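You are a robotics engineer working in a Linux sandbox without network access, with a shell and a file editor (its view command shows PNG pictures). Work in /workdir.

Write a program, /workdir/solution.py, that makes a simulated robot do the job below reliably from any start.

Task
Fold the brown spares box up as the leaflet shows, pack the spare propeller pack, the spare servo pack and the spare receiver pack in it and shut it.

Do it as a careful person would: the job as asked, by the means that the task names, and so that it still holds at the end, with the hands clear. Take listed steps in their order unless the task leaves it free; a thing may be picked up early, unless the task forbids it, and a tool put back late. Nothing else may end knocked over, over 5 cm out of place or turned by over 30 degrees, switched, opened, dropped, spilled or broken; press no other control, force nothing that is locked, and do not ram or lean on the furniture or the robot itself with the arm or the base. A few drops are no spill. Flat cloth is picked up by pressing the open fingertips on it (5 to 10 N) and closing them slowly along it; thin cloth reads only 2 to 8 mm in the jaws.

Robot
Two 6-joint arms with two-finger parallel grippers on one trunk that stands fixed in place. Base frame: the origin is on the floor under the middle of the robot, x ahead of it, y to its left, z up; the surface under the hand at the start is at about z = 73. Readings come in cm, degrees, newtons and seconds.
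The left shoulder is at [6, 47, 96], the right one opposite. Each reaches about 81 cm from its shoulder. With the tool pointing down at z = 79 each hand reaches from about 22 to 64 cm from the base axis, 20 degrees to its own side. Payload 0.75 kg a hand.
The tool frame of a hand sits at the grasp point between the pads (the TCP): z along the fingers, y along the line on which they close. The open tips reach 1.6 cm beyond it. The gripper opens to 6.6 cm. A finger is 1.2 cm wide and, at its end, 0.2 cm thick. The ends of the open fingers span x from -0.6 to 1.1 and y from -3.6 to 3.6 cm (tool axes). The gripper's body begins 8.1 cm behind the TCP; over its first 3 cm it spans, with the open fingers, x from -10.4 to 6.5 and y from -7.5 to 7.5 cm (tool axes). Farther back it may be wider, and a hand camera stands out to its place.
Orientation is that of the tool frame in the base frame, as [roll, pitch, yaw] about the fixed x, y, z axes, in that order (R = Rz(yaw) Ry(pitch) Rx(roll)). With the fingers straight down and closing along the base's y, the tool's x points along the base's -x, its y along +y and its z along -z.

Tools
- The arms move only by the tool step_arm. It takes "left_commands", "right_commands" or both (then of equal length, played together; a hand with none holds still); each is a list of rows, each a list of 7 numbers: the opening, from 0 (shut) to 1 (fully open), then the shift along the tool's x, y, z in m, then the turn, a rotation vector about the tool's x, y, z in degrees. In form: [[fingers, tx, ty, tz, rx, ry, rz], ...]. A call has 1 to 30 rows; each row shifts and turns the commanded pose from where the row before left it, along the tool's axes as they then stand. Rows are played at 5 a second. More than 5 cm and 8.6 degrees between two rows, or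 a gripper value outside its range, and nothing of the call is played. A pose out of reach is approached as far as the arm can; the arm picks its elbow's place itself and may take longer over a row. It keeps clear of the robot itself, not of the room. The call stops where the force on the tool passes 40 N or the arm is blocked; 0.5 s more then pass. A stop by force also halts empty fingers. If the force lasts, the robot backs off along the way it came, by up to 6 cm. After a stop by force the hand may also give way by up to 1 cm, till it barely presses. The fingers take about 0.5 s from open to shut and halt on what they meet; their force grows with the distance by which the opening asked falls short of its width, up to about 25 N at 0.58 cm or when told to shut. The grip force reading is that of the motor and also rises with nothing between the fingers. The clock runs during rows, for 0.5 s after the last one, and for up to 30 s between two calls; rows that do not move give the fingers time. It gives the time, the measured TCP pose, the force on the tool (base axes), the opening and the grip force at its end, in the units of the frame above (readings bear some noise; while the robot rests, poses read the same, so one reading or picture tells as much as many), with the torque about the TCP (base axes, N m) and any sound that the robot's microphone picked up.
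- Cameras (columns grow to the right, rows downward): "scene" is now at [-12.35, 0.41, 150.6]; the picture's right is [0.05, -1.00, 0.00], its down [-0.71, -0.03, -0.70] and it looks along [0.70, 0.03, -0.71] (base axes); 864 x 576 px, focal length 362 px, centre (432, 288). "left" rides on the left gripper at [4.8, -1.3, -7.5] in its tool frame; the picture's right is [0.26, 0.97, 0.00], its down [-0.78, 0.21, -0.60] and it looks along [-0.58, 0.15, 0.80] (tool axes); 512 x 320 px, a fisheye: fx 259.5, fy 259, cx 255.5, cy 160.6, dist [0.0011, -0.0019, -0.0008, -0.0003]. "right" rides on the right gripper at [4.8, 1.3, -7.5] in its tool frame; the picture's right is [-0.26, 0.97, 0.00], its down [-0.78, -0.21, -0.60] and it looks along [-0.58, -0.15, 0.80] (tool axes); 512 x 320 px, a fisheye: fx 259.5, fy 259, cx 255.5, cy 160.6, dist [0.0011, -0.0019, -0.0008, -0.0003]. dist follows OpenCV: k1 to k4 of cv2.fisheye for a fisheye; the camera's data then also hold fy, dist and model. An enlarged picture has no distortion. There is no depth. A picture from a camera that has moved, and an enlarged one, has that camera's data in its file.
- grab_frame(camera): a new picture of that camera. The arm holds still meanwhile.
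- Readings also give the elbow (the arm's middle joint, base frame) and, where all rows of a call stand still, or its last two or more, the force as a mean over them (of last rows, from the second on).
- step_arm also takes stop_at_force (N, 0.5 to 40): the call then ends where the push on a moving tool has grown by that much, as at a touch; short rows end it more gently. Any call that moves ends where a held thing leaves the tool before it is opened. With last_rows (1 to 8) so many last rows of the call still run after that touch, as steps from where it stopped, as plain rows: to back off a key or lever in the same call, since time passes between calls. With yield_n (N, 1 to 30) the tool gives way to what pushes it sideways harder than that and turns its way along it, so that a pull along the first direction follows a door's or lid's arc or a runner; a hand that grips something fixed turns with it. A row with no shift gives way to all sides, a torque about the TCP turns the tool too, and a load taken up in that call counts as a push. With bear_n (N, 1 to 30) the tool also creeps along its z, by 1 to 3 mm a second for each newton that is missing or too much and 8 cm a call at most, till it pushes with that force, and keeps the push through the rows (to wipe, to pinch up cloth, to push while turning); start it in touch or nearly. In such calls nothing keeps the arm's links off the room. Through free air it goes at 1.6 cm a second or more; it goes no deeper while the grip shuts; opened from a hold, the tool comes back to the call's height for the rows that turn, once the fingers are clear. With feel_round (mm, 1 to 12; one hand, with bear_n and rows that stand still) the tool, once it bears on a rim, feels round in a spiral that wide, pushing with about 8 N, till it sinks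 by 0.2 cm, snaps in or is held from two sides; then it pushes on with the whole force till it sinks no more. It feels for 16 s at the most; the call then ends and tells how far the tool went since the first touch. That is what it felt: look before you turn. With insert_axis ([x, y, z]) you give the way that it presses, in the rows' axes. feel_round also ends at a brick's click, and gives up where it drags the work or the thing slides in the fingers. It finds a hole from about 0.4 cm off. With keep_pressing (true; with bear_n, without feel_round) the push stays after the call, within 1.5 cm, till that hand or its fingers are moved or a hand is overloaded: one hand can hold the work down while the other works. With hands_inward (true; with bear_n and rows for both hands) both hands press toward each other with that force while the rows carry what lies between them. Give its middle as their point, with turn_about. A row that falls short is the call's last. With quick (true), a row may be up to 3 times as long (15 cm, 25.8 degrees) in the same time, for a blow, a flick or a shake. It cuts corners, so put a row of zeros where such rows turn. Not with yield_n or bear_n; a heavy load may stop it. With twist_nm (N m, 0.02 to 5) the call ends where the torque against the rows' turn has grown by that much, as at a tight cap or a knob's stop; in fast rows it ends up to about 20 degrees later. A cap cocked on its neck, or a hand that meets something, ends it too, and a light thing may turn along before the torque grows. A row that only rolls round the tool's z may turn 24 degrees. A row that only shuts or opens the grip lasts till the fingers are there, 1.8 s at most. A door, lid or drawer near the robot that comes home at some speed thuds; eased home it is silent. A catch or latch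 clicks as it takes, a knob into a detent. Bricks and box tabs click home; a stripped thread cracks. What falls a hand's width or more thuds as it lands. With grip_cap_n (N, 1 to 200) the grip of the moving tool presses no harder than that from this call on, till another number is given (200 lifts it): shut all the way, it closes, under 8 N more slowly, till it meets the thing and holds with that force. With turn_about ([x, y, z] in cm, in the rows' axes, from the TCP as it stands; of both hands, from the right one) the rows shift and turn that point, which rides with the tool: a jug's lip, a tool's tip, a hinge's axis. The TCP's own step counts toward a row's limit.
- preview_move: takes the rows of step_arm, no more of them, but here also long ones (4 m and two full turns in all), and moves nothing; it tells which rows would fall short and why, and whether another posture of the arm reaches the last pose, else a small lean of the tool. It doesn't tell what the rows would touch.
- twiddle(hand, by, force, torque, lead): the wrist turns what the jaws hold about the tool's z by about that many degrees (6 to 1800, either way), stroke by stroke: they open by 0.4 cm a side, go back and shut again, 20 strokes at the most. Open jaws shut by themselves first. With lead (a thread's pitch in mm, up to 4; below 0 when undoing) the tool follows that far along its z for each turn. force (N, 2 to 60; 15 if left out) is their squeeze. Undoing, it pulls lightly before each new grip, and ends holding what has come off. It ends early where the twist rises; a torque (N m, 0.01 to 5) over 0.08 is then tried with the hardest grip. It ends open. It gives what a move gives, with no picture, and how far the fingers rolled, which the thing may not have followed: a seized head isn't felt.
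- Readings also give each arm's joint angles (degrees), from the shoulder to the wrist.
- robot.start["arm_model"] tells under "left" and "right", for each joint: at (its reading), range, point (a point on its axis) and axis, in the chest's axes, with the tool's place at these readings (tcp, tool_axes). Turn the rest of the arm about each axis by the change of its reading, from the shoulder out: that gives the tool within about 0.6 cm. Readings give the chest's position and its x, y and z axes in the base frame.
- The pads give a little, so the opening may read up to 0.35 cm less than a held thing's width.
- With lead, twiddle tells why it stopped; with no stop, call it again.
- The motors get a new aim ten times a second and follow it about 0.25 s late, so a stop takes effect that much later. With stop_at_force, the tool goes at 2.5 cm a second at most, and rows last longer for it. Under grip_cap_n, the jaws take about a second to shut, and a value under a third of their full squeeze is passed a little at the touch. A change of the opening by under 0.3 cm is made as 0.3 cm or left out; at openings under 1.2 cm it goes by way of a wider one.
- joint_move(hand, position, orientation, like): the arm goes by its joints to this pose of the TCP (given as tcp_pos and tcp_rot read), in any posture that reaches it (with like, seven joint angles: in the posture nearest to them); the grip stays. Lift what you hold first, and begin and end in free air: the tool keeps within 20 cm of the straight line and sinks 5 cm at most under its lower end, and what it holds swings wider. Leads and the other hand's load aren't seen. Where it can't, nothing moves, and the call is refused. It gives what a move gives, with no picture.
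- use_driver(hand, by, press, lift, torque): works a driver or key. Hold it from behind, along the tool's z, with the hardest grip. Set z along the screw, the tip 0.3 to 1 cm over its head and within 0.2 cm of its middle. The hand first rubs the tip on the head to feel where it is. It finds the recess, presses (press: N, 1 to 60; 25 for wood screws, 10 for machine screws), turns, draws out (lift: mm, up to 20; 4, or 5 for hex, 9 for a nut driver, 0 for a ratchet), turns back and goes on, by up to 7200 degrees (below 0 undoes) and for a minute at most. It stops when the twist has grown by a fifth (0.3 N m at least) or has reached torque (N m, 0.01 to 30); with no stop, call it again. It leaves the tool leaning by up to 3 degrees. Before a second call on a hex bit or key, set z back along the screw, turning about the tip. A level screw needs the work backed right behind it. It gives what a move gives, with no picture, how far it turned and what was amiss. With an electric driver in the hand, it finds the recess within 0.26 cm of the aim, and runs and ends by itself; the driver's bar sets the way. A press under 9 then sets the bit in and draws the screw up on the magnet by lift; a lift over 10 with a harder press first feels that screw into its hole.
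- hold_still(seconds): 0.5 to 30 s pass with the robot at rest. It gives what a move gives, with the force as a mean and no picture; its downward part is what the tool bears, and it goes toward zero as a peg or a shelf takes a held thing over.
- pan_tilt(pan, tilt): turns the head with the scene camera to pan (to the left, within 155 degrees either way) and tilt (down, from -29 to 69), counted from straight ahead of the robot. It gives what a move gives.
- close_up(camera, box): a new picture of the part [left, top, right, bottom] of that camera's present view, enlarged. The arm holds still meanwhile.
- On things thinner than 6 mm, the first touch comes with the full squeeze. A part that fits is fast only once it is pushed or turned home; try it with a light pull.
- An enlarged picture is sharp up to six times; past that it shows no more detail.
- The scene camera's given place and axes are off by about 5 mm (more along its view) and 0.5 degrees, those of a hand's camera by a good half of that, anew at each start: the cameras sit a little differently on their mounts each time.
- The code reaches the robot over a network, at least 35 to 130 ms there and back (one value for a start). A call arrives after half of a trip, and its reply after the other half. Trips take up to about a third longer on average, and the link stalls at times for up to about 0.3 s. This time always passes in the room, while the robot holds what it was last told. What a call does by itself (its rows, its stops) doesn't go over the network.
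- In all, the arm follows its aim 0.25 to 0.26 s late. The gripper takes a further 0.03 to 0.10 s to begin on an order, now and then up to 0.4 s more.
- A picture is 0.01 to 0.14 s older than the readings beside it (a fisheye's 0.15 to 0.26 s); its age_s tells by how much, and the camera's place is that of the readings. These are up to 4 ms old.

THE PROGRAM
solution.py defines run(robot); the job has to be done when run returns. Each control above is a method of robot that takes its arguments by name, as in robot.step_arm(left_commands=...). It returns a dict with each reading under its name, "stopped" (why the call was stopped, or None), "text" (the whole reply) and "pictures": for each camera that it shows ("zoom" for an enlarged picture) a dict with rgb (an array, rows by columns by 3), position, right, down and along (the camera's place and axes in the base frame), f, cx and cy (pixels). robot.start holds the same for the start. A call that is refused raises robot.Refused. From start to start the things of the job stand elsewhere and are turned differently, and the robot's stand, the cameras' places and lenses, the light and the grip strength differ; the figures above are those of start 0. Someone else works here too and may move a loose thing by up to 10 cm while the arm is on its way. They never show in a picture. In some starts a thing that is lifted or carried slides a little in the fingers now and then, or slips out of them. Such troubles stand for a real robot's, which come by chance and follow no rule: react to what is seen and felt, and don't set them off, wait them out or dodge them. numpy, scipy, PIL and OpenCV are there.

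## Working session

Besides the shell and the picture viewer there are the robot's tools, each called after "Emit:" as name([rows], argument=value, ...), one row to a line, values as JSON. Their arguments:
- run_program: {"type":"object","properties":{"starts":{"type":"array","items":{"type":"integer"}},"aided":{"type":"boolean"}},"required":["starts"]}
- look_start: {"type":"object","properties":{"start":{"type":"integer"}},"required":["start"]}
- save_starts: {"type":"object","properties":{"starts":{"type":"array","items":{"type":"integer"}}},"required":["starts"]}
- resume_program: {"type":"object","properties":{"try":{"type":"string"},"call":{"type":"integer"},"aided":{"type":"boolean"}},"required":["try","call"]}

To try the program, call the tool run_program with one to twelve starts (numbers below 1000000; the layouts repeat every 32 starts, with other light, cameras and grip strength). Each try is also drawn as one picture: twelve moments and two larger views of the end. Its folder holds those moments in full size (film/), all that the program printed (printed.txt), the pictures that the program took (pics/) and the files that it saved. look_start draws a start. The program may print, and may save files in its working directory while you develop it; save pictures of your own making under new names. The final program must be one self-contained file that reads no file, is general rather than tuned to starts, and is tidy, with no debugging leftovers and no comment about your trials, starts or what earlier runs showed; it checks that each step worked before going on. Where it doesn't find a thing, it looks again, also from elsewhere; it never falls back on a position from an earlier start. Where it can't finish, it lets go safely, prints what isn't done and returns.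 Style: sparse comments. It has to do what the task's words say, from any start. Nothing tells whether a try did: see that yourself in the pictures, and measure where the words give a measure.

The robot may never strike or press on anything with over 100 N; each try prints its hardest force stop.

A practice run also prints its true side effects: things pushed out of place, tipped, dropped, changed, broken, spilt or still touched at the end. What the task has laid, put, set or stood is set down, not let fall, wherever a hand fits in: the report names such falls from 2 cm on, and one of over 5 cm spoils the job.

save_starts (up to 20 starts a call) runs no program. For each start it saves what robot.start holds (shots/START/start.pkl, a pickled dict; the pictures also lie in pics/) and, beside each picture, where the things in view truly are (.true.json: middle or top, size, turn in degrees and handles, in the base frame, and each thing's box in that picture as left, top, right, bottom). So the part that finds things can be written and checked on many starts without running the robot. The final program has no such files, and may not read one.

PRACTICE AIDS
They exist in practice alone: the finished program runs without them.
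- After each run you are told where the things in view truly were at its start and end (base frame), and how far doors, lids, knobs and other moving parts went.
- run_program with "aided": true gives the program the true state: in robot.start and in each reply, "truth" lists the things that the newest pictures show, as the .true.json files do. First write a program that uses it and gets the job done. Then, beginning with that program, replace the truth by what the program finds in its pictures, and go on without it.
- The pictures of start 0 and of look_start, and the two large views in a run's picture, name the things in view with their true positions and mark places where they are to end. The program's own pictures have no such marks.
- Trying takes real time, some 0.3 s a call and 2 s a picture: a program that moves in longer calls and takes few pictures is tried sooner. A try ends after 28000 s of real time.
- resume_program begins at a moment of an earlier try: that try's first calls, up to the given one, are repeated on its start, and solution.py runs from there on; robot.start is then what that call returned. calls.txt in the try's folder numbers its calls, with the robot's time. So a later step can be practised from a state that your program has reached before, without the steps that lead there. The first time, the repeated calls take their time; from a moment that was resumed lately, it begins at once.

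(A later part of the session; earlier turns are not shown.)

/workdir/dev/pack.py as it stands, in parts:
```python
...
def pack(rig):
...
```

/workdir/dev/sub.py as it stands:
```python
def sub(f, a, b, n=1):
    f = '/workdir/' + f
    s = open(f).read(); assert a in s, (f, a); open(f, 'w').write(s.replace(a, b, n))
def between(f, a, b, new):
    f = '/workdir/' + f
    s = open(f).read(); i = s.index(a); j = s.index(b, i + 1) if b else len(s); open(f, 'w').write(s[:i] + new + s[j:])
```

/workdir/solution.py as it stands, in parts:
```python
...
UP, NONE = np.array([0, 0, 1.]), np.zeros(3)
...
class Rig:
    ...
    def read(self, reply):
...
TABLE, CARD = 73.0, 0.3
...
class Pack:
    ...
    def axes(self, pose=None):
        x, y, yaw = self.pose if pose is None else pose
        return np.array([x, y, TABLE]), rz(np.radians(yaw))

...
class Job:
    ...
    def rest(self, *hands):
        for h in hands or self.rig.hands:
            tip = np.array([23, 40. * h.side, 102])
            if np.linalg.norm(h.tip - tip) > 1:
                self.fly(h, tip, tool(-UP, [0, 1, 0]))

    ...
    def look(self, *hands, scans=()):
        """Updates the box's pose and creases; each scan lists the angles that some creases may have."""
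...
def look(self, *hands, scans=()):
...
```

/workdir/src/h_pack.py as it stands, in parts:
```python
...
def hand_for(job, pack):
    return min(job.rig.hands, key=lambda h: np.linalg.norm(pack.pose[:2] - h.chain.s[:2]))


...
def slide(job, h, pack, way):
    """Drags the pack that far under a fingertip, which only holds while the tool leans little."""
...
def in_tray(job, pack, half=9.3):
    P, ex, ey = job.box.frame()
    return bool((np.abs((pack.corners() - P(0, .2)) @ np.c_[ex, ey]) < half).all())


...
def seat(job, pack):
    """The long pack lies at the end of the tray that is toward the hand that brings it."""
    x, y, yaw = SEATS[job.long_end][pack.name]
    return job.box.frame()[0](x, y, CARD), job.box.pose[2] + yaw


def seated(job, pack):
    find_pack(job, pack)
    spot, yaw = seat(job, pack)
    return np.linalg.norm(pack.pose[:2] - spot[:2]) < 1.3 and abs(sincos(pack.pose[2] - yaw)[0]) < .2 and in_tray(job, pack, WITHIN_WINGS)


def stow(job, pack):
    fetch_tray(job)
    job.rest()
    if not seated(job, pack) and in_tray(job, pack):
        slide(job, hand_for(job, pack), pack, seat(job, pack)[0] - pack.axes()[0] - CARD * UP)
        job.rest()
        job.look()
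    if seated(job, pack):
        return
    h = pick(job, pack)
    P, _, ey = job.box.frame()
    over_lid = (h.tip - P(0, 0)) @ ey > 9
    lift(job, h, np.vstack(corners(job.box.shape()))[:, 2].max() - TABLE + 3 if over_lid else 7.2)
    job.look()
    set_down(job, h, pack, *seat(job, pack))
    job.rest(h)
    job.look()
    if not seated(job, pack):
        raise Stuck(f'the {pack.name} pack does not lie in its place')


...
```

```bash
cd /workdir && cat src/g_back.py src/y_run.py src/z_main.py
```

```text
def hold_tray(job, x=0):
    """Takes the doubled front wall in hand A, at x along it."""
    rig, A = job.rig, job.rig.A
    if job.holding == x and .6 < A.gap < 1.3:
        return
    P, ex, ey = job.box.frame()

    def at(z, **more):
        return dict(tip=P(x, -8.8, z), R=tool(-UP - ex * x * .05, -ey), **more)
    release_tray(job)
    P, ex, ey = job.approach((A, at(11)))
    rig.move([dict(grip=.5), at(6), at(1.9, speed=6), dict(grip=0, rows=2), dict(force=-3 * UP, rows=3)])
    if not .6 < A.gap < 1.3:
        raise Stuck('the front wall is not in the jaws')
    job.holding = x


def release_tray(job):
    A = job.rig.A
    if job.holding is not None:
        job.holding = None
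        job.rig.move([dict(force=NONE), dict(grip=.4), dict(rows=4), dict(tip=A.tip + 9 * UP)])
        job.look()


def carry(job, goal, x=0):
    rig, box, A = job.rig, job.box, job.rig.A
    for _ in range(4):
        if apart(box.pose, goal) < 1.2:
            return hold_tray(job, x)
        hold_tray(job)
        G = rz(np.radians(goal[2] - box.pose[2]))
        tip = np.array([*goal[:2], TABLE]) + G @ (A.tip - box.frame()[0](0, 0))
        rig.move([dict(tip=A.tip + .7 * UP, force=NONE), dict(tip=tip + .7 * UP, R=G @ A.R, speed=5), dict(tip=tip), dict(force=-3 * UP), dict(rows=1)])
        box.pose = goal
        job.look()
    raise Stuck('the tray does not follow the hand')


def latch_front(job):
    """Presses the front wall's top square, and on till both tabs have clicked into their slots."""
    rig, A = job.rig, job.rig.A

    def at(x, z, **more):
        return dict(tip=P(x, -8.65, z), R=tool(-UP, ex), **more)
    for x in (0, 3, -3):
        P, ex, _ = job.box.frame()
        P, ex, _ = job.approach((A, at(x, 12)))
        rig.move([at(x, 6.5, grip=0), at(x, 5.2, speed=3), dict(force=-5 * UP), dict(rows=1)])
        for force in (12, 21, 26):
            if (force < 25 or rig.clicks < 2) and A.at[2] > TABLE + 4.2:
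                rig.move([dict(tip=A.at, force=-force * UP), dict(rows=3)])
        note(job, 'latch', A.pressure(), A.at - P(0, 0), peek=True)
        rig.move([dict(force=NONE), at(x, 11, grip=.5)])
        if rig.clicks >= 2:
            return
    print('The tabs were not heard to click.')
    job.look(A, scans=[ROLLED])


def fold_inner_wall(job):
    box = job.box
    if box.angles['front'] < 80:
        drag(job, FAR_SIDE, 3)
        roll_front(job)
    if box.angles['front'] > 80:
        latch_front(job)
    if box.angles['front'] < 80:
        raise Stuck('the inner wall springs out')
    held = {'front': 90, 'top': 88, 'inner': 91, **{(name, s): 90 for name in ('side', 'front ear') for s in (1, -1)}}
    box.angles.update(held)
    box.locked = set(held)


def fold_back_ear(job, s):
    carry(job, BACK_PLACE, -5.5 if s > 0 else 3)
    fold_ear(job, job.rig.B, 'back ear', s)
    job.rest(job.rig.B)


def lid_axes(box, angle):
    S = spin(box.frame()[1], angle)
    return S @ box.frame()[2], S[:, 2]


def lid_slope(box):
    """The slope of the line from the back wall's foot to the end of the lid."""
    return box.angles['back'] + box.angles['lid'] * .79


def fold_back_wall(job):
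    """Tips the tray to get a finger under the lid's end, and swings the lid up under tension."""
    rig, box = job.rig, job.box
    A, B = rig.hands
    if box.angles['back'] > 25:
        return
    carry(job, LID_PLACE)
    P, ex, ey = box.frame()

    def under(y, z, gap=OPEN, **more):
        return dict(tip=P(0, y, z), R=tool(-ey * tan(35) - UP, -ey), finger=-1, grip=gap / OPEN, **more)

    def lifted(b, gap):
        sn, cs = sincos(b)
        return under(9.15 + 23.1 * cs, 23.1 * sn, gap, speed=8)

    def held(b, back=0, gap=0, **more):
        d, n = lid_axes(box, min(b, 55 + b / 3))
        return dict(tip=P(0, 9.15, .15) + lid_axes(box, b)[0] * (23.3 + back), R=tool(-d, n), grip=gap / OPEN, **more)
    P, ex, ey = job.approach((B, under(36.2, 9)))
    rig.move([], [under(36.2, 1, speed=6), dict(rows=1)])
    flat, S = dict(tip=A.tip, R=A.R), spin(ex, 16)
    rig.move([dict(force=NONE), dict(tip=P(0, -9.3) + S @ (A.tip - P(0, -9.3)), R=S @ A.R), dict(rows=1)])
    rig.move([], [under(32.4, 1, speed=5)])
    rig.move([dict(rows=2), dict(flat, rows=6), dict(force=-5 * UP)], [lifted(b, OPEN) for b in (10, 20)])
    rig.move([], [lifted(b, gap) for b, gap in ((30, 5), (40, 3), (50, 1.5))] + [held(55), dict(rows=3)])
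    note(job, 'lid', B.gap, B.felt, peek=B)
    if B.gap < .08:
        raise Stuck('the lid is not in the jaws')
    rig.move([], [held(b, force=2 * lid_axes(box, b)[0]) for b in (65, 75, 85, 93, 102)] + [dict(rows=1)])
    note(job, 'up', B.gap, B.felt, peek=B)
    rig.move([], [dict(rows=15)] + [held(b, force=NONE) for b in (90, 78, 65, 52, 44)] + [held(42, 0, 4), dict(rows=2), held(42, 7, 4)])
    box.angles.update(back=32, lid=2)
    job.look(scans=[span('back', 0, 60)])
    if box.angles['back'] < 25:
        raise Stuck('the back wall stays down')


def fold_wing(job, s, top=160):
    """Lifts the lid by the wing, and turns the wing back onto it."""
    rig, box, B = job.rig, job.box, job.rig.B
    if box.angles['wing', s] > 85:
        return
    start = box.angles['wing', s] * (box.angles['wing', s] > 35)
    carry(job, WING_PLACE if s > 0 else LID_PLACE + [0, 5 * (start > 0), 0])
    P, ex, _ = box.frame()
    rest = lid_slope(box)

    def pose(b, a, back=0, **more):
        d = lid_axes(box, b + (b - rest) / 4)[0]
        hinge = P(8.25 * s, 9.15, .15) + 4.7 * lid_axes(box, b)[0] + np.interp(b, [48, 63], [12, 13.8]) * d
        tilt = np.interp(a, [50, 155], [8, 45]) if b > 55 else -4
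        S, (d2, n2) = spin(-s * d, a), lid_axes(box, 70)
        if a and b < 55:
            hinge, tilt, (d2, n2) = hinge + 1.8 * d, 35, lid_axes(box, b)
        R = S @ tool(-d2 - s * ex * tan(tilt), -s * n2)
        return dict(tip=hinge + S @ (s * ex * 2.8) + back * (-R[:, 2] if a and b < 55 else d2), R=R, **more)
    P, ex, _ = job.approach((B, pose(rest, start, 10)))
    way = [pose(b, 0, speed=6) for b in (rest, 48, 56)] + [pose(63, 0, speed=6, grip=.4)] if start == 0 else [pose(rest, start, speed=6)]
    rig.move([dict(force=-7 * UP)], [dict(grip=1)] + way + [dict(grip=0, rows=2), dict(rows=2)])
    note(job, 'wing', B.gap, B.felt)
    if B.gap < .08:
        raise Stuck('the wing is not in the jaws')
    rig.move([], [pose(63, a) for a in np.linspace(start, top, 13)[1:]] + [dict(rows=1)])
    note(job, 'turned', B.gap, B.pressure(), peek=B)
    rig.call('hold_still', seconds=18)
    rig.move([], [pose(63, a) for a in np.linspace(top, 103, 5)[1:]] + [dict(grip=.4), dict(rows=2), pose(63, 103, 11)])
    job.rest(B)
    box.angles.update({('wing', s): 88, 'flap': -25})
    job.look(scans=[span('back', 20, 50), span('flap', -45, 9), span(('wing', s), 0, 120)])
    if box.angles['wing', s] < 85:
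        raise Stuck('the wing springs back')


def fold_flap(job, top=102):
    rig, box, B = job.rig, job.box, job.rig.B
    if box.angles['flap'] > 42:
        return
    carry(job, LID_PLACE)
    P = box.frame()[0]
    slope, start = lid_slope(box), max(0, box.angles['flap'])

    def pose(a, back=0, gap=0, **more):
        d, n = lid_axes(box, slope + a)
        return dict(tip=P(0, 9.15, .15) + lid_axes(box, slope)[0] * 22 + d * (1.1 + back), R=tool(-d, n), grip=gap / OPEN, **more)
    P = job.approach((B, pose(start, 8)))[0]
    rig.move([dict(force=-7 * UP)], [pose(start, 8, OPEN), pose(start, 0, OPEN, speed=6), pose(start, rows=4), dict(rows=2)])
    if B.gap < .08:
        raise Stuck('the flap is not in the jaws')
    rig.move([], [pose(a, force=2 * lid_axes(box, slope)[0]) for a in np.linspace(start, top, 8)[1:]] + [dict(rows=1)])
    note(job, 'flap', B.gap, B.felt, peek=B)
    rig.move([], [dict(rows=5)] + [pose(a, force=NONE) for a in (85, 70, 55)] + [pose(50, 0, 4), dict(rows=2), pose(50, 8, 4)])
    box.angles['flap'] = 52
    job.look(B, scans=[span('back', 20, 50), span('flap', -45, 90)])
    if box.angles['flap'] < 42:
        raise Stuck('the flap springs back')


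TRIES = 5


def get_bearings(job):
    job.survey()
    job.calibrate()


def both(text, step, name, low, high):
    """A step for the right part and then for the left one."""
    def part(side, sign):
        return text.format(side), lambda job: step(job, sign * int(job.rig.flip[1, 1])), [span((name, s), low, high) for s in (1, -1)]
    return [part('right', 1), part('left', -1)]


def steps(job):
    """In the leaflet's order: what is done, how, and the angles that a failed try may leave."""
    return [('find the box', get_bearings, None),
            ('make room for folding', make_room, []),
            *both('fold up the {} side', fold_side, 'side', 0, 108),
            *both('fold in the {} front ear', fold_front_ear, 'front ear', -45, 130),
            ('fold up the front wall', fold_front_wall, [span('front', 0, 70), span('top', 0, 45)]),
            ('fold the top and the inner wall over, till the tabs click', fold_inner_wall, [ROLLED]),
            *both('fold in the {} back ear', fold_back_ear, 'back ear', -45, 130),
            ('fold up the back wall', fold_back_wall, [span('back', 0, 60), span('lid', 0, 60)]),
            *both('fold in the {} wing', fold_wing, 'wing', -9, 120),
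            ('fold the flap', fold_flap, [span('flap', -9, 90)]),
            *((f'pack the {pack.name} pack', lambda job, pack=pack: stow(job, pack), None) for pack in job.packs),
            ('shut the lid', shut_lid, LID_SCANS)]


def achieve(job, what, step, scans):
    """Tries a step till its checks pass, letting go and looking afresh in between."""
    for count in range(TRIES):
        try:
            if count:
                job.withdraw()
            if count and scans is not None:
                job.look(scans=scans)
            if count and scans:
                clear_away(job)
            step(job)
            return True
        except (Stuck, ValueError) as trouble:
            print(f'{what}: {trouble}')
    return False


def run(robot):
    job = Job(robot)
    left = steps(job)
    while left and achieve(job, *left[0]):
        left.pop(0)
    if left:
        with contextlib.suppress(Stuck):
            job.withdraw()
        print('Not done:', '; '.join(what for what, *_ in left))
    else:
        print('The box is folded, packed and shut.')
```

```bash
cd /workdir && python3 - <<'EOF'
exec(open('/workdir/dev/sub.py').read())
sub('src/h_pack.py', """    if not seated(job, pack) and in_tray(job, pack):
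        slide(job, hand_for(job, pack), pack, seat(job, pack)[0] - pack.axes()[0] - CARD * UP)
        job.rest()
        job.look()
    if seated""", """    if seated""")
EOF
python3 dev/final.py; awk 'length>170{print FILENAME": "FNR": "length}' solution.py; grep -n "note(\|fmt(\|log\b\|true_offset\|truth" solution.py; cp solution.py bak/sol_123.py; cp -r src bak/src_123; python3 -c "import ast;ast.parse(open('solution.py').read())"
```

```text
undefined {'np', 'functools', 're', 'Rot', 'cv2', 'contextlib', 'itertools'}
unused attrs set()
unused def run
unused globals set()
1779 lines
375:        self.light = cv2.GaussianBlur(np.log(grey + 12), (0, 0), .8)
656:        light, plain = np.log(rgb + 12), shown & (cv2.dilate(card.astype(np.uint8), np.ones((7, 7))) == 0)
```

Emit:
run_program(starts=[246,269,280,284,262,265,273,277,282,287,290,298])

```text
start 246: the program ran to its end; ended at 930 s after 519 calls; force stops 0; side effects: none; picture: runs/123_start246/film.png
truly, at the start (base frame, cm): brown spares box middle [48.0, 0.5, 73.1], turned -173.0 degrees; spare propeller pack middle [38.5, -38.8, 73.9], turned 112.0 degrees; brown spares box inside top [48.1, 0.3, 73.3], turned -173.0 degrees; spare servo pack middle [33.7, 28.1, 74.0], turned 169.0 degrees; spare receiver pack middle [66.0, 23.9, 74.0], turned 19.0 degrees; brown spares box right front ear middle [35.7, 10.8, 73.1], turned to -0.0 degrees (shut 90.0, open 0.0); brown spares box inner wall middle [46.0, 17.2, 73.1], turned to 0.0 degrees (shut 90.0, open 0.0); brown spares box wall top middle [46.3, 14.6, 73.1], turned to -0.0 degrees (shut 90.0, open 0.0); brown spares box front wall middle [46.6, 11.9, 73.1], turned to -0.0 degrees (shut 90.0, open 0.0); brown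 spares box right back ear middle [38.5, -12.2, 73.1], turned to 0.0 degrees (shut 90.0, open 0.0); brown spares box right side middle [37.1, -0.9, 73.1], turned to 0.0 degrees (shut 90.0, open 0.0); brown spares box right lid wing middle [40.9, -23.4, 73.1], turned to 0.0 degrees (shut 90.0, open 0.0); brown spares box left front ear middle [57.5, 13.5, 73.1], turned to -0.0 degrees (shut 90.0, open 0.0); brown spares box back wall middle [49.4, -11.0, 73.1], turned to -0.0 degrees (shut 90.0, open 0.0); brown spares box lid middle [50.8, -21.9, 73.1], turned to 0.0 degrees (shut 90.0, open 0.0); brown spares box left side middle [59.0, 1.8, 73.1], turned to 0.0 degrees (shut 90.0, open 0.0)
truly, at the end (base frame, cm): brown spares box middle [36.1, 3.9, 73.1], turned 174.0 degrees; brown spares box inside top [36.1, 3.7, 73.3], turned 174.0 degrees; brown spares box right front ear middle [31.4, 13.3, 75.5], turned to 89.6 degrees (shut 90.0, open 0.0); brown spares box wall top middle [37.1, 12.7, 77.9], turned to 83.5 degrees (shut 90.0, open 0.0); brown spares box front wall middle [37.2, 13.0, 75.5], turned to 89.4 degrees (shut 90.0, open 0.0); brown spares box inner wall middle [37.1, 12.3, 75.6], turned to 95.5 degrees (shut 90.0, open 0.0); brown spares box lid flap middle [37.0, 11.8, 75.3], turned to 85.0 degrees (shut 90.0, open 0.0)
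truly, parts that move: brown spares box right front ear turns from 90 (shut) to 0 (open) degrees: -0 at the start, -39.4 to 159.4 on the way, 89.6 at the end; brown spares box inner wall turns from 90 (shut) to 0 (open) degrees: 0 at the start, 0 to 110.7 on the way, 95.5 at the end; brown spares box wall top turns from 90 (shut) to 0 (open) degrees: -0 at the start, -0 to 89.4 on the way, 83.5 at the end; brown spares box front wall turns from 90 (shut) to 0 (open) degrees: -0 at the start, -0 to 90.6 on the way, 89.4 at the end; brown spares box right back ear turns from 90 (shut) to 0 (open) degrees: 0 at the start, -39.4 to 159.6 on the way, 89.4 at the end; brown spares box right side turns from 90 (shut) to 0 (open) degrees: 0 at the start, 0 to 149.8 on the way, 89.9 at the end; brown spares box right lid wing turns from 90 (shut) to 0 (open) degrees: 0 at the start, -0.3 to 154.6 on the way, 92.3 at the end; brown spares box left front ear turns from 90 (shut) to 0 (open) degrees: -0 at the start, -44.4 to 159.7 on the way, 89.6 at the end
The box is folded, packed and shut.

start 269: the program ran to its end; ended at 878 s after 496 calls; force stops 0; side effects: none; picture: runs/123_start269/film.png
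truly, at the start (base frame, cm): brown spares box middle [46.0, 5.9, 73.1], turned 173.0 degrees; spare propeller pack middle [40.7, -37.5, 73.9], turned -62.0 degrees; brown spares box inside top [46.0, 5.7, 73.3], turned 173.0 degrees; spare servo pack middle [37.5, 33.3, 74.0], turned -78.0 degrees; spare receiver pack middle [55.9, 35.5, 74.0], turned 129.0 degrees; brown spares box right back ear middle [33.7, -4.2, 73.1], turned to 0.0 degrees (shut 90.0, open 0.0); brown spares box back wall middle [44.7, -5.6, 73.1], turned to -0.0 degrees (shut 90.0, open 0.0); brown spares box right lid wing middle [33.4, -15.7, 73.1], turned to 0.0 degrees (shut 90.0, open 0.0); brown spares box right side middle [35.0, 7.1, 73.1], turned to 0.0 degrees (shut 90.0, open 0.0); brown spares box inner wall middle [47.9, 22.6, 73.1], turned to 0.0 degrees (shut 90.0, open 0.0); brown spares box lid middle [43.4, -16.5, 73.1], turned to 0.0 degrees (shut 90.0, open 0.0); brown spares box wall top middle [47.6, 20.0, 73.1], turned to -0.0 degrees (shut 90.0, open 0.0); brown spares box right front ear middle [36.4, 18.8, 73.1], turned to -0.0 degrees (shut 90.0, open 0.0); brown spares box front wall middle [47.3, 17.3, 73.1], turned to -0.0 degrees (shut 90.0, open 0.0); brown spares box left back ear middle [55.6, -6.8, 73.1], turned to 0.0 degrees (shut 90.0, open 0.0); brown spares box left lid wing middle [53.3, -18.0, 73.1], turned to 0.0 degrees (shut 90.0, open 0.0)
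truly, at the end (base frame, cm): brown spares box middle [37.2, 4.0, 73.1], turned 173.0 degrees; brown spares box inside top [37.2, 3.9, 73.3], turned 173.0 degrees; brown spares box right front ear middle [32.6, 13.5, 75.5], turned to 89.6 degrees (shut 90.0, open 0.0); brown spares box wall top middle [38.3, 12.8, 77.9], turned to 84.8 degrees (shut 90.0, open 0.0); brown spares box front wall middle [38.3, 13.1, 75.5], turned to 89.4 degrees (shut 90.0, open 0.0); brown spares box inner wall middle [38.2, 12.4, 75.6], turned to 94.3 degrees (shut 90.0, open 0.0); brown spares box lid flap middle [38.2, 12.0, 75.5], turned to 85.6 degrees (shut 90.0, open 0.0)
truly, parts that move: brown spares box right back ear turns from 90 (shut) to 0 (open) degrees: 0 at the start, -36.9 to 159.9 on the way, 89.4 at the end; brown spares box back wall turns from 90 (shut) to 0 (open) degrees: -0 at the start, -0.2 to 90.6 on the way, 87.4 at the end; brown spares box right lid wing turns from 90 (shut) to 0 (open) degrees: 0 at the start, -0.2 to 155.8 on the way, 92.9 at the end; brown spares box right side turns from 90 (shut) to 0 (open) degrees: 0 at the start, 0 to 149.2 on the way, 89.7 at the end; brown spares box inner wall turns from 90 (shut) to 0 (open) degrees: 0 at the start, 0 to 110.9 on the way, 94.3 at the end; brown spares box lid turns from 90 (shut) to 0 (open) degrees: 0 at the start, -7 to 94.1 on the way, 94.1 at the end; brown spares box wall top turns from 90 (shut) to 0 (open) degrees: -0 at the start, -0 to 89.8 on the way, 84.8 at the end; brown spares box right front ear turns from 90 (shut) to 0 (open) degrees: -0 at the start, -36.9 to 159.7 on the way, 89.6 at the end
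The box is folded, packed and shut.

start 280: the program ran to its end; ended at 900 s after 479 calls; force stops 0; side effects: none; picture: runs/123_start280/film.png
truly, at the start (base frame, cm): brown spares box middle [43.5, -2.0, 73.1], turned 179.0 degrees; spare propeller pack middle [38.3, -45.8, 73.9], turned 17.0 degrees; brown spares box inside top [43.5, -2.2, 73.3], turned 179.0 degrees; spare servo pack middle [65.1, 17.9, 74.0], turned 20.0 degrees; spare receiver pack middle [51.2, 23.7, 74.0], turned -116.0 degrees; brown spares box right lid wing middle [33.2, -24.7, 73.1], turned to 0.0 degrees (shut 90.0, open 0.0); brown spares box right front ear middle [32.6, 9.9, 73.1], turned to -0.0 degrees (shut 90.0, open 0.0); brown spares box lid middle [43.2, -24.5, 73.1], turned to 0.0 degrees (shut 90.0, open 0.0); brown spares box right back ear middle [32.4, -13.4, 73.1], turned to 0.0 degrees (shut 90.0, open 0.0); brown spares box back wall middle [43.4, -13.5, 73.1], turned to -0.0 degrees (shut 90.0, open 0.0); brown spares box wall top middle [43.7, 12.2, 73.1], turned to -0.0 degrees (shut 90.0, open 0.0); brown spares box inner wall middle [43.7, 14.8, 73.1], turned to 0.0 degrees (shut 90.0, open 0.0); brown spares box front wall middle [43.6, 9.5, 73.1], turned to -0.0 degrees (shut 90.0, open 0.0); brown spares box lid flap middle [43.1, -35.1, 73.1], turned to 0.0 degrees (shut 90.0, open 0.0); brown spares box right side middle [32.5, -1.9, 73.1], turned to 0.0 degrees (shut 90.0, open 0.0); brown spares box left lid wing middle [53.3, -25.0, 73.1], turned to 0.0 degrees (shut 90.0, open 0.0)
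truly, at the end (base frame, cm): brown spares box middle [37.1, 3.7, 73.1], turned 175.0 degrees; brown spares box inside top [37.0, 3.5, 73.3], turned 175.0 degrees; brown spares box wall top middle [37.9, 12.5, 77.9], turned to 84.8 degrees (shut 90.0, open 0.0); brown spares box front wall middle [37.9, 12.8, 75.5], turned to 89.4 degrees (shut 90.0, open 0.0); brown spares box inner wall middle [37.9, 12.1, 75.6], turned to 94.3 degrees (shut 90.0, open 0.0); brown spares box lid flap middle [37.8, 11.7, 75.5], turned to 85.7 degrees (shut 90.0, open 0.0)
truly, parts that move: brown spares box right lid wing turns from 90 (shut) to 0 (open) degrees: 0 at the start, -0.3 to 155.3 on the way, 92.4 at the end; brown spares box right front ear turns from 90 (shut) to 0 (open) degrees: -0 at the start, -33.1 to 159.7 on the way, 89.6 at the end; brown spares box lid turns from 90 (shut) to 0 (open) degrees: 0 at the start, -7.5 to 94 on the way, 94 at the end; brown spares box right back ear turns from 90 (shut) to 0 (open) degrees: 0 at the start, -33.1 to 159.7 on the way, 89.4 at the end; brown spares box back wall turns from 90 (shut) to 0 (open) degrees: -0 at the start, -0.6 to 90.6 on the way, 87.4 at the end; brown spares box wall top turns from 90 (shut) to 0 (open) degrees: -0 at the start, -0 to 89.8 on the way, 84.8 at the end; brown spares box inner wall turns from 90 (shut) to 0 (open) degrees: 0 at the start, 0 to 110.6 on the way, 94.3 at the end; brown spares box front wall turns from 90 (shut) to 0 (open) degrees: -0 at the start, -0 to 90.6 on the way, 89.4 at the end
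The box is folded, packed and shut.

start 284: the program ran to its end; ended at 890 s after 500 calls; force stops 0; side effects: none; picture: runs/123_start284/film.png
truly, at the start (base frame, cm): brown spares box middle [43.6, -8.5, 73.1], turned 4.0 degrees; spare propeller pack middle [41.6, -42.0, 73.9], turned 112.0 degrees; brown spares box inside top [43.5, -8.3, 73.3], turned 4.0 degrees; spare servo pack middle [43.3, 33.5, 74.0], turned -15.0 degrees; spare receiver pack middle [29.6, 31.4, 74.0], turned 177.0 degrees; brown spares box wall top middle [44.6, -22.6, 73.1], turned to -0.0 degrees (shut 90.0, open 0.0); brown spares box front wall middle [44.4, -20.0, 73.1], turned to -0.0 degrees (shut 90.0, open 0.0); brown spares box inner wall middle [44.8, -25.3, 73.1], turned to 0.0 degrees (shut 90.0, open 0.0); brown spares box left front ear middle [33.5, -21.0, 73.1], turned to -0.0 degrees (shut 90.0, open 0.0); brown spares box right front ear middle [55.4, -19.3, 73.1], turned to -0.0 degrees (shut 90.0, open 0.0); brown spares box left lid wing middle [31.8, 13.6, 73.1], turned to 0.0 degrees (shut 90.0, open 0.0); brown spares box left side middle [32.6, -9.3, 73.1], turned to 0.0 degrees (shut 90.0, open 0.0); brown spares box lid middle [41.8, 14.0, 73.1], turned to 0.0 degrees (shut 90.0, open 0.0); brown spares box right side middle [54.5, -7.6, 73.1], turned to 0.0 degrees (shut 90.0, open 0.0); brown spares box lid flap middle [41.0, 24.5, 73.1], turned to 0.0 degrees (shut 90.0, open 0.0); brown spares box left back ear middle [31.7, 2.1, 73.1], turned to 0.0 degrees (shut 90.0, open 0.0)
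truly, at the end (base frame, cm): brown spares box middle [37.0, -4.3, 73.1], turned 7.0 degrees; spare propeller pack middle [37.5, -8.0, 74.2], turned -173.0 degrees; brown spares box inside top [37.0, -4.1, 73.3], turned 7.0 degrees; brown spares box wall top middle [38.2, -13.0, 77.9], turned to 85.2 degrees (shut 90.0, open 0.0); brown spares box front wall middle [38.2, -13.4, 75.5], turned to 89.4 degrees (shut 90.0, open 0.0); brown spares box inner wall middle [38.1, -12.7, 75.6], turned to 93.9 degrees (shut 90.0, open 0.0); brown spares box lid flap middle [38.1, -12.2, 75.4], turned to 85.3 degrees (shut 90.0, open 0.0)
truly, parts that move: brown spares box wall top turns from 90 (shut) to 0 (open) degrees: -0 at the start, -0 to 89.6 on the way, 85.2 at the end; brown spares box front wall turns from 90 (shut) to 0 (open) degrees: -0 at the start, -0.1 to 90.6 on the way, 89.4 at the end; brown spares box inner wall turns from 90 (shut) to 0 (open) degrees: 0 at the start, 0 to 111.2 on the way, 93.9 at the end; brown spares box left front ear turns from 90 (shut) to 0 (open) degrees: -0 at the start, -41.1 to 158.7 on the way, 89.6 at the end; brown spares box right front ear turns from 90 (shut) to 0 (open) degrees: -0 at the start, -35.1 to 159 on the way, 89.6 at the end; brown spares box left lid wing turns from 90 (shut) to 0 (open) degrees: 0 at the start, -0.1 to 155.1 on the way, 92.7 at the end; brown spares box left side turns from 90 (shut) to 0 (open) degrees: 0 at the start, 0 to 150.3 on the way, 89.9 at the end; brown spares box lid turns from 90 (shut) to 0 (open) degrees: 0 at the start, -7.1 to 94.4 on the way, 94.4 at the end
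The box is folded, packed and shut.

start 262: the program ran to its end; ended at 887 s after 481 calls; force stops 0; side effects: none; picture: runs/123_start262/film.png
truly, at the start (base frame, cm): brown spares box middle [43.1, 7.1, 73.1], turned 164.0 degrees; spare propeller pack middle [47.2, -44.8, 73.9], turned -28.0 degrees; brown spares box inside top [43.1, 6.9, 73.3], turned 164.0 degrees; spare servo pack middle [66.7, 30.4, 74.0], turned 92.0 degrees; spare receiver pack middle [45.6, 32.5, 74.0], turned 8.0 degrees; brown spares box lid middle [37.0, -14.6, 73.1], turned to 0.0 degrees (shut 90.0, open 0.0); brown spares box right lid wing middle [27.3, -12.2, 73.1], turned to 0.0 degrees (shut 90.0, open 0.0); brown spares box back wall middle [40.0, -4.0, 73.1], turned to -0.0 degrees (shut 90.0, open 0.0); brown spares box right back ear middle [29.4, -0.9, 73.1], turned to 0.0 degrees (shut 90.0, open 0.0); brown spares box left lid wing middle [46.6, -17.6, 73.1], turned to 0.0 degrees (shut 90.0, open 0.0); brown spares box lid flap middle [34.1, -24.7, 73.1], turned to 0.0 degrees (shut 90.0, open 0.0); brown spares box left back ear middle [50.6, -6.9, 73.1], turned to 0.0 degrees (shut 90.0, open 0.0); brown spares box right side middle [32.5, 10.1, 73.1], turned to 0.0 degrees (shut 90.0, open 0.0); brown spares box right front ear middle [35.8, 21.4, 73.1], turned to -0.0 degrees (shut 90.0, open 0.0); brown spares box left side middle [53.7, 4.1, 73.1], turned to 0.0 degrees (shut 90.0, open 0.0); brown spares box wall top middle [47.0, 20.8, 73.1], turned to -0.0 degrees (shut 90.0, open 0.0)
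truly, at the end (base frame, cm): brown spares box middle [37.0, 3.7, 73.1], turned 173.0 degrees; brown spares box inside top [37.0, 3.5, 73.3], turned 173.0 degrees; brown spares box wall top middle [38.2, 12.5, 77.9], turned to 86.5 degrees (shut 90.0, open 0.0); brown spares box front wall middle [38.2, 12.8, 75.5], turned to 89.4 degrees (shut 90.0, open 0.0); brown spares box inner wall middle [38.1, 12.1, 75.6], turned to 92.6 degrees (shut 90.0, open 0.0); brown spares box lid flap middle [38.0, 11.6, 75.4], turned to 85.5 degrees (shut 90.0, open 0.0)
truly, parts that move: brown spares box lid turns from 90 (shut) to 0 (open) degrees: 0 at the start, -6.6 to 94.2 on the way, 94.2 at the end; brown spares box right lid wing turns from 90 (shut) to 0 (open) degrees: 0 at the start, 0 to 153.5 on the way, 91.9 at the end; brown spares box back wall turns from 90 (shut) to 0 (open) degrees: -0 at the start, -0.3 to 90.5 on the way, 87.5 at the end; brown spares box right back ear turns from 90 (shut) to 0 (open) degrees: 0 at the start, -34.4 to 157.8 on the way, 90.3 at the end; brown spares box left lid wing turns from 90 (shut) to 0 (open) degrees: 0 at the start, 0 to 153 on the way, 91.6 at the end; brown spares box lid flap turns from 90 (shut) to 0 (open) degrees: 0 at the start, -66 to 123.1 on the way, 85.5 at the end; brown spares box left back ear turns from 90 (shut) to 0 (open) degrees: 0 at the start, -32.7 to 158 on the way, 90.5 at the end; brown spares box right side turns from 90 (shut) to 0 (open) degrees: 0 at the start, 0 to 148.5 on the way, 91 at the end
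The box is folded, packed and shut.

start 265: the program ran to its end; ended at 873 s after 504 calls; force stops 0; side effects: none; picture: runs/123_start265/film.png
truly, at the start (base frame, cm): brown spares box middle [40.5, 2.8, 73.1], turned -160.0 degrees; spare propeller pack middle [35.0, -36.8, 73.9], turned -148.0 degrees; brown spares box inside top [40.6, 2.6, 73.3], turned -160.0 degrees; spare servo pack middle [35.5, 31.8, 74.0], turned -163.0 degrees; spare receiver pack middle [44.6, 28.6, 74.0], turned -12.0 degrees; brown spares box right back ear middle [34.0, -11.7, 73.1], turned to 0.0 degrees (shut 90.0, open 0.0); brown spares box inner wall middle [34.9, 18.7, 73.1], turned to 0.0 degrees (shut 90.0, open 0.0); brown spares box wall top middle [35.8, 16.2, 73.1], turned to -0.0 degrees (shut 90.0, open 0.0); brown spares box right side middle [30.1, -0.9, 73.1], turned to 0.0 degrees (shut 90.0, open 0.0); brown spares box back wall middle [44.4, -8.1, 73.1], turned to -0.0 degrees (shut 90.0, open 0.0); brown spares box front wall middle [36.7, 13.7, 73.1], turned to -0.0 degrees (shut 90.0, open 0.0); brown spares box left front ear middle [47.0, 17.5, 73.1], turned to -0.0 degrees (shut 90.0, open 0.0); brown spares box right lid wing middle [38.7, -22.1, 73.1], turned to 0.0 degrees (shut 90.0, open 0.0); brown spares box lid middle [48.1, -18.4, 73.1], turned to 0.0 degrees (shut 90.0, open 0.0); brown spares box right front ear middle [26.2, 10.2, 73.1], turned to -0.0 degrees (shut 90.0, open 0.0); brown spares box left back ear middle [54.7, -4.3, 73.1], turned to 0.0 degrees (shut 90.0, open 0.0)
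truly, at the end (base frame, cm): brown spares box middle [37.1, 4.0, 73.1], turned 173.0 degrees; brown spares box inside top [37.0, 3.8, 73.3], turned 173.0 degrees; brown spares box wall top middle [38.1, 12.8, 77.9], turned to 85.1 degrees (shut 90.0, open 0.0); brown spares box front wall middle [38.1, 13.1, 75.5], turned to 89.4 degrees (shut 90.0, open 0.0); brown spares box inner wall middle [38.0, 12.4, 75.6], turned to 94.0 degrees (shut 90.0, open 0.0); brown spares box lid flap middle [38.0, 11.9, 75.3], turned to 85.0 degrees (shut 90.0, open 0.0)
truly, parts that move: brown spares box right back ear turns from 90 (shut) to 0 (open) degrees: 0 at the start, -31.3 to 160.2 on the way, 89.4 at the end; brown spares box inner wall turns from 90 (shut) to 0 (open) degrees: 0 at the start, -0.2 to 110.8 on the way, 94 at the end; brown spares box wall top turns from 90 (shut) to 0 (open) degrees: -0 at the start, -0 to 90.2 on the way, 85.1 at the end; brown spares box right side turns from 90 (shut) to 0 (open) degrees: 0 at the start, 0 to 147.8 on the way, 90.2 at the end; brown spares box back wall turns from 90 (shut) to 0 (open) degrees: -0 at the start, -0.9 to 90.6 on the way, 87.5 at the end; brown spares box front wall turns from 90 (shut) to 0 (open) degrees: -0 at the start, -0 to 90.6 on the way, 89.4 at the end; brown spares box left front ear turns from 90 (shut) to 0 (open) degrees: -0 at the start, -38.4 to 159.3 on the way, 89.6 at the end; brown spares box right lid wing turns from 90 (shut) to 0 (open) degrees: 0 at the start, -0.5 to 155.4 on the way, 93 at the end
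The box is folded, packed and shut.

start 273: the program ran to its end; ended at 884 s after 492 calls; force stops 0; side effects: none; picture: runs/123_start273/film.png
truly, at the start (base frame, cm): brown spares box middle [34.9, -1.7, 73.1], turned -172.0 degrees; spare propeller pack middle [54.8, -49.2, 73.9], turned -14.0 degrees; brown spares box inside top [34.9, -1.9, 73.3], turned -172.0 degrees; spare servo pack middle [27.7, 23.3, 74.0], turned -120.0 degrees; spare receiver pack middle [50.0, 26.5, 74.0], turned -169.0 degrees; brown spares box wall top middle [33.0, 12.4, 73.1], turned to -0.0 degrees (shut 90.0, open 0.0); brown spares box front wall middle [33.3, 9.7, 73.1], turned to -0.0 degrees (shut 90.0, open 0.0); brown spares box inner wall middle [32.6, 15.0, 73.1], turned to 0.0 degrees (shut 90.0, open 0.0); brown spares box left front ear middle [44.2, 11.4, 73.1], turned to -0.0 degrees (shut 90.0, open 0.0); brown spares box right front ear middle [22.4, 8.5, 73.1], turned to -0.0 degrees (shut 90.0, open 0.0); brown spares box back wall middle [36.4, -13.1, 73.1], turned to -0.0 degrees (shut 90.0, open 0.0); brown spares box right back ear middle [25.5, -14.5, 73.1], turned to 0.0 degrees (shut 90.0, open 0.0); brown spares box left side middle [45.8, -0.3, 73.1], turned to 0.0 degrees (shut 90.0, open 0.0); brown spares box right side middle [23.9, -3.2, 73.1], turned to 0.0 degrees (shut 90.0, open 0.0); brown spares box lid middle [37.8, -24.0, 73.1], turned to 0.0 degrees (shut 90.0, open 0.0); brown spares box right lid wing middle [27.9, -25.7, 73.1], turned to 0.0 degrees (shut 90.0, open 0.0)
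truly, at the end (base frame, cm): brown spares box middle [37.6, 4.2, 73.1], turned 173.0 degrees; brown spares box inside top [37.6, 4.0, 73.3], turned 173.0 degrees; brown spares box right front ear middle [32.9, 13.6, 75.5], turned to 89.6 degrees (shut 90.0, open 0.0); brown spares box wall top middle [38.6, 13.0, 77.9], turned to 85.3 degrees (shut 90.0, open 0.0); brown spares box front wall middle [38.6, 13.3, 75.5], turned to 89.4 degrees (shut 90.0, open 0.0); brown spares box inner wall middle [38.6, 12.6, 75.6], turned to 93.8 degrees (shut 90.0, open 0.0); brown spares box lid flap middle [38.5, 12.2, 75.4], turned to 85.3 degrees (shut 90.0, open 0.0); brown spares box right side middle [29.0, 5.2, 75.5], turned to 90.0 degrees (shut 90.0, open 0.0)
truly, parts that move: brown spares box wall top turns from 90 (shut) to 0 (open) degrees: -0 at the start, -0 to 90.5 on the way, 85.3 at the end; brown spares box front wall turns from 90 (shut) to 0 (open) degrees: -0 at the start, -0 to 90.6 on the way, 89.4 at the end; brown spares box inner wall turns from 90 (shut) to 0 (open) degrees: 0 at the start, 0 to 110.6 on the way, 93.8 at the end; brown spares box left front ear turns from 90 (shut) to 0 (open) degrees: -0 at the start, -39.1 to 159.7 on the way, 89.6 at the end; brown spares box right front ear turns from 90 (shut) to 0 (open) degrees: -0 at the start, -59.1 to 158.8 on the way, 89.6 at the end; brown spares box back wall turns from 90 (shut) to 0 (open) degrees: -0 at the start, -0.3 to 90.6 on the way, 87.4 at the end; brown spares box right back ear turns from 90 (shut) to 0 (open) degrees: 0 at the start, -59 to 159.4 on the way, 89.4 at the end; brown spares box left side turns from 90 (shut) to 0 (open) degrees: 0 at the start, 0 to 149.9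 on the way, 91.1 at the end
The box is folded, packed and shut.

start 277: the program ran to its end; ended at 905 s after 484 calls; force stops 0; side effects: none; picture: runs/123_start277/film.png
truly, at the start (base frame, cm): brown spares box middle [39.3, -5.2, 73.1], turned 171.0 degrees; spare propeller pack middle [45.4, -44.9, 73.9], turned -157.0 degrees; brown spares box inside top [39.3, -5.4, 73.3], turned 171.0 degrees; spare servo pack middle [31.5, 32.0, 74.0], turned 8.0 degrees; spare receiver pack middle [35.4, 22.4, 74.0], turned -11.0 degrees; brown spares box back wall middle [37.6, -16.6, 73.1], turned to -0.0 degrees (shut 90.0, open 0.0); brown spares box left back ear middle [48.4, -18.3, 73.1], turned to 0.0 degrees (shut 90.0, open 0.0); brown spares box lid middle [35.8, -27.5, 73.1], turned to 0.0 degrees (shut 90.0, open 0.0); brown spares box right back ear middle [26.7, -14.8, 73.1], turned to 0.0 degrees (shut 90.0, open 0.0); brown spares box left lid wing middle [45.7, -29.3, 73.1], turned to 0.0 degrees (shut 90.0, open 0.0); brown spares box right lid wing middle [25.9, -26.2, 73.1], turned to 0.0 degrees (shut 90.0, open 0.0); brown spares box left side middle [50.2, -6.9, 73.1], turned to 0.0 degrees (shut 90.0, open 0.0); brown spares box right side middle [28.5, -3.5, 73.1], turned to 0.0 degrees (shut 90.0, open 0.0); brown spares box lid flap middle [34.2, -37.9, 73.1], turned to 0.0 degrees (shut 90.0, open 0.0); brown spares box right front ear middle [30.3, 8.1, 73.1], turned to -0.0 degrees (shut 90.0, open 0.0); brown spares box inner wall middle [42.0, 11.4, 73.1], turned to 0.0 degrees (shut 90.0, open 0.0)
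truly, at the end (base frame, cm): brown spares box middle [37.0, 4.3, 73.1], turned 174.0 degrees; brown spares box inside top [37.0, 4.1, 73.3], turned 174.0 degrees; brown spares box wall top middle [38.0, 13.1, 77.9], turned to 84.7 degrees (shut 90.0, open 0.0); brown spares box front wall middle [38.0, 13.4, 75.5], turned to 89.4 degrees (shut 90.0, open 0.0); brown spares box inner wall middle [37.9, 12.7, 75.6], turned to 94.4 degrees (shut 90.0, open 0.0); brown spares box lid flap middle [37.9, 12.3, 75.4], turned to 85.4 degrees (shut 90.0, open 0.0)
truly, parts that move: brown spares box back wall turns from 90 (shut) to 0 (open) degrees: -0 at the start, -0.2 to 90.6 on the way, 87.5 at the end; brown spares box left back ear turns from 90 (shut) to 0 (open) degrees: 0 at the start, -47.4 to 158.7 on the way, 90.6 at the end; brown spares box lid turns from 90 (shut) to 0 (open) degrees: 0 at the start, -6.6 to 94.3 on the way, 94.3 at the end; brown spares box right back ear turns from 90 (shut) to 0 (open) degrees: 0 at the start, -39.1 to 159.3 on the way, 90.5 at the end; brown spares box left lid wing turns from 90 (shut) to 0 (open) degrees: 0 at the start, 0 to 153.5 on the way, 91.9 at the end; brown spares box right lid wing turns from 90 (shut) to 0 (open) degrees: 0 at the start, 0 to 154.9 on the way, 92.7 at the end; brown spares box left side turns from 90 (shut) to 0 (open) degrees: 0 at the start, 0 to 152.1 on the way, 90.6 at the end; brown spares box right side turns from 90 (shut) to 0 (open) degrees: 0 at the start, 0 to 149.8 on the way, 90.1 at the end
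The box is folded, packed and shut.

start 282: the program ran to its end; ended at 856 s after 491 calls; force stops 0; side effects: none; picture: runs/123_start282/film.png
truly, at the start (base frame, cm): brown spares box middle [44.3, 6.5, 73.1], turned -178.0 degrees; spare propeller pack middle [32.7, -39.0, 73.9], turned 3.0 degrees; brown spares box inside top [44.3, 6.3, 73.3], turned -178.0 degrees; spare servo pack middle [26.6, 7.2, 74.0], turned -95.0 degrees; spare receiver pack middle [43.2, 34.3, 74.0], turned 86.0 degrees; brown spares box right lid wing middle [35.2, -16.8, 73.1], turned to 0.0 degrees (shut 90.0, open 0.0); brown spares box lid middle [45.2, -16.0, 73.1], turned to 0.0 degrees (shut 90.0, open 0.0); brown spares box inner wall middle [43.5, 23.3, 73.1], turned to 0.0 degrees (shut 90.0, open 0.0); brown spares box wall top middle [43.7, 20.7, 73.1], turned to -0.0 degrees (shut 90.0, open 0.0); brown spares box right back ear middle [33.8, -5.5, 73.1], turned to 0.0 degrees (shut 90.0, open 0.0); brown spares box lid flap middle [45.7, -26.6, 73.1], turned to 0.0 degrees (shut 90.0, open 0.0); brown spares box back wall middle [44.8, -5.1, 73.1], turned to -0.0 degrees (shut 90.0, open 0.0); brown spares box front wall middle [43.8, 18.0, 73.1], turned to -0.0 degrees (shut 90.0, open 0.0); brown spares box left lid wing middle [55.3, -15.9, 73.1], turned to 0.0 degrees (shut 90.0, open 0.0); brown spares box left front ear middle [54.8, 18.7, 73.1], turned to -0.0 degrees (shut 90.0, open 0.0); brown spares box right front ear middle [32.8, 17.7, 73.1], turned to -0.0 degrees (shut 90.0, open 0.0)
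truly, at the end (base frame, cm): brown spares box middle [36.2, 4.7, 73.1], turned 175.0 degrees; brown spares box inside top [36.2, 4.5, 73.3], turned 175.0 degrees; brown spares box wall top middle [37.0, 13.5, 77.9], turned to 84.3 degrees (shut 90.0, open 0.0); brown spares box front wall middle [37.1, 13.9, 75.5], turned to 89.4 degrees (shut 90.0, open 0.0); brown spares box inner wall middle [37.0, 13.2, 75.6], turned to 94.8 degrees (shut 90.0, open 0.0); brown spares box lid flap middle [37.0, 12.7, 75.5], turned to 85.8 degrees (shut 90.0, open 0.0)
truly, parts that move: brown spares box right lid wing turns from 90 (shut) to 0 (open) degrees: 0 at the start, -0.3 to 155.3 on the way, 92.9 at the end; brown spares box lid turns from 90 (shut) to 0 (open) degrees: 0 at the start, -7 to 93.9 on the way, 93.9 at the end; brown spares box inner wall turns from 90 (shut) to 0 (open) degrees: 0 at the start, 0 to 110.6 on the way, 94.8 at the end; brown spares box wall top turns from 90 (shut) to 0 (open) degrees: -0 at the start, -0 to 89.8 on the way, 84.3 at the end; brown spares box right back ear turns from 90 (shut) to 0 (open) degrees: 0 at the start, -35.6 to 159.6 on the way, 89.4 at the end; brown spares box lid flap turns from 90 (shut) to 0 (open) degrees: 0 at the start, -63.4 to 109.8 on the way, 85.8 at the end; brown spares box back wall turns from 90 (shut) to 0 (open) degrees: -0 at the start, -0.2 to 90.6 on the way, 87.4 at the end; brown spares box front wall turns from 90 (shut) to 0 (open) degrees: -0 at the start, -0 to 90.6 on the way, 89.4 at the end
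The box is folded, packed and shut.

start 287: the program ran to its end; ended at 856 s after 465 calls; force stops 0; side effects: none; picture: runs/123_start287/film.png
truly, at the start (base frame, cm): brown spares box middle [40.4, 5.2, 73.1], turned -175.0 degrees; spare propeller pack middle [53.9, -38.2, 73.9], turned 55.0 degrees; brown spares box inside top [40.4, 5.0, 73.3], turned -175.0 degrees; spare servo pack middle [54.7, 29.3, 74.0], turned 151.0 degrees; spare receiver pack middle [64.6, 27.6, 74.0], turned 158.0 degrees; brown spares box right back ear middle [30.4, -7.2, 73.1], turned to 0.0 degrees (shut 90.0, open 0.0); brown spares box right lid wing middle [32.4, -18.5, 73.1], turned to 0.0 degrees (shut 90.0, open 0.0); brown spares box back wall middle [41.4, -6.3, 73.1], turned to -0.0 degrees (shut 90.0, open 0.0); brown spares box lid middle [42.4, -17.3, 73.1], turned to 0.0 degrees (shut 90.0, open 0.0); brown spares box right side middle [29.4, 4.2, 73.1], turned to 0.0 degrees (shut 90.0, open 0.0); brown spares box left back ear middle [52.3, -5.3, 73.1], turned to 0.0 degrees (shut 90.0, open 0.0); brown spares box lid flap middle [43.3, -27.8, 73.1], turned to 0.0 degrees (shut 90.0, open 0.0); brown spares box left lid wing middle [52.4, -16.7, 73.1], turned to 0.0 degrees (shut 90.0, open 0.0); brown spares box left side middle [51.3, 6.1, 73.1], turned to 0.0 degrees (shut 90.0, open 0.0); brown spares box right front ear middle [28.4, 15.9, 73.1], turned to -0.0 degrees (shut 90.0, open 0.0); brown spares box front wall middle [39.3, 16.6, 73.1], turned to -0.0 degrees (shut 90.0, open 0.0)
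truly, at the end (base frame, cm): brown spares box middle [37.2, 4.2, 73.1], turned 174.0 degrees; brown spares box inside top [37.2, 4.0, 73.3], turned 174.0 degrees; brown spares box wall top middle [38.1, 13.0, 77.9], turned to 85.5 degrees (shut 90.0, open 0.0); brown spares box front wall middle [38.2, 13.3, 75.5], turned to 89.4 degrees (shut 90.0, open 0.0); brown spares box inner wall middle [38.1, 12.6, 75.6], turned to 93.6 degrees (shut 90.0, open 0.0); brown spares box lid flap middle [38.1, 12.1, 75.3], turned to 85.0 degrees (shut 90.0, open 0.0)
truly, parts that move: brown spares box right back ear turns from 90 (shut) to 0 (open) degrees: 0 at the start, -36.2 to 158.8 on the way, 89.6 at the end; brown spares box right lid wing turns from 90 (shut) to 0 (open) degrees: 0 at the start, 0 to 153.3 on the way, 91.8 at the end; brown spares box back wall turns from 90 (shut) to 0 (open) degrees: -0 at the start, -0.2 to 90.6 on the way, 87.5 at the end; brown spares box lid turns from 90 (shut) to 0 (open) degrees: 0 at the start, -6.7 to 94.7 on the way, 94.7 at the end; brown spares box right side turns from 90 (shut) to 0 (open) degrees: 0 at the start, 0 to 149 on the way, 90.7 at the end; brown spares box left back ear turns from 90 (shut) to 0 (open) degrees: 0 at the start, -41.6 to 157.9 on the way, 89.5 at the end; brown spares box lid flap turns from 90 (shut) to 0 (open) degrees: 0 at the start, -64.5 to 115.9 on the way, 85 at the end; brown spares box left lid wing turns from 90 (shut) to 0 (open) degrees: 0 at the start, 0 to 154 on the way, 92.2 at the end
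The box is folded, packed and shut.

start 290: the program ran to its end; ended at 863 s after 483 calls; force stops 0; side effects: none; picture: runs/123_start290/film.png
truly, at the start (base frame, cm): brown spares box middle [38.3, 6.2, 73.1], turned -179.0 degrees; spare propeller pack middle [46.5, -38.0, 73.9], turned -42.0 degrees; brown spares box inside top [38.3, 6.1, 73.3], turned -179.0 degrees; spare servo pack middle [47.6, 32.6, 74.0], turned 152.0 degrees; spare receiver pack middle [58.7, 33.4, 74.0], turned -3.0 degrees; brown spares box right back ear middle [27.5, -5.4, 73.1], turned to 0.0 degrees (shut 90.0, open 0.0); brown spares box back wall middle [38.5, -5.3, 73.1], turned to -0.0 degrees (shut 90.0, open 0.0); brown spares box right lid wing middle [28.7, -16.8, 73.1], turned to 0.0 degrees (shut 90.0, open 0.0); brown spares box lid middle [38.7, -16.3, 73.1], turned to 0.0 degrees (shut 90.0, open 0.0); brown spares box inner wall middle [38.0, 23.1, 73.1], turned to 0.0 degrees (shut 90.0, open 0.0); brown spares box left lid wing middle [48.8, -16.4, 73.1], turned to 0.0 degrees (shut 90.0, open 0.0); brown spares box wall top middle [38.0, 20.4, 73.1], turned to -0.0 degrees (shut 90.0, open 0.0); brown spares box left back ear middle [49.5, -5.0, 73.1], turned to 0.0 degrees (shut 90.0, open 0.0); brown spares box right side middle [27.3, 6.0, 73.1], turned to 0.0 degrees (shut 90.0, open 0.0); brown spares box lid flap middle [38.9, -26.8, 73.1], turned to 0.0 degrees (shut 90.0, open 0.0); brown spares box front wall middle [38.1, 17.8, 73.1], turned to -0.0 degrees (shut 90.0, open 0.0)
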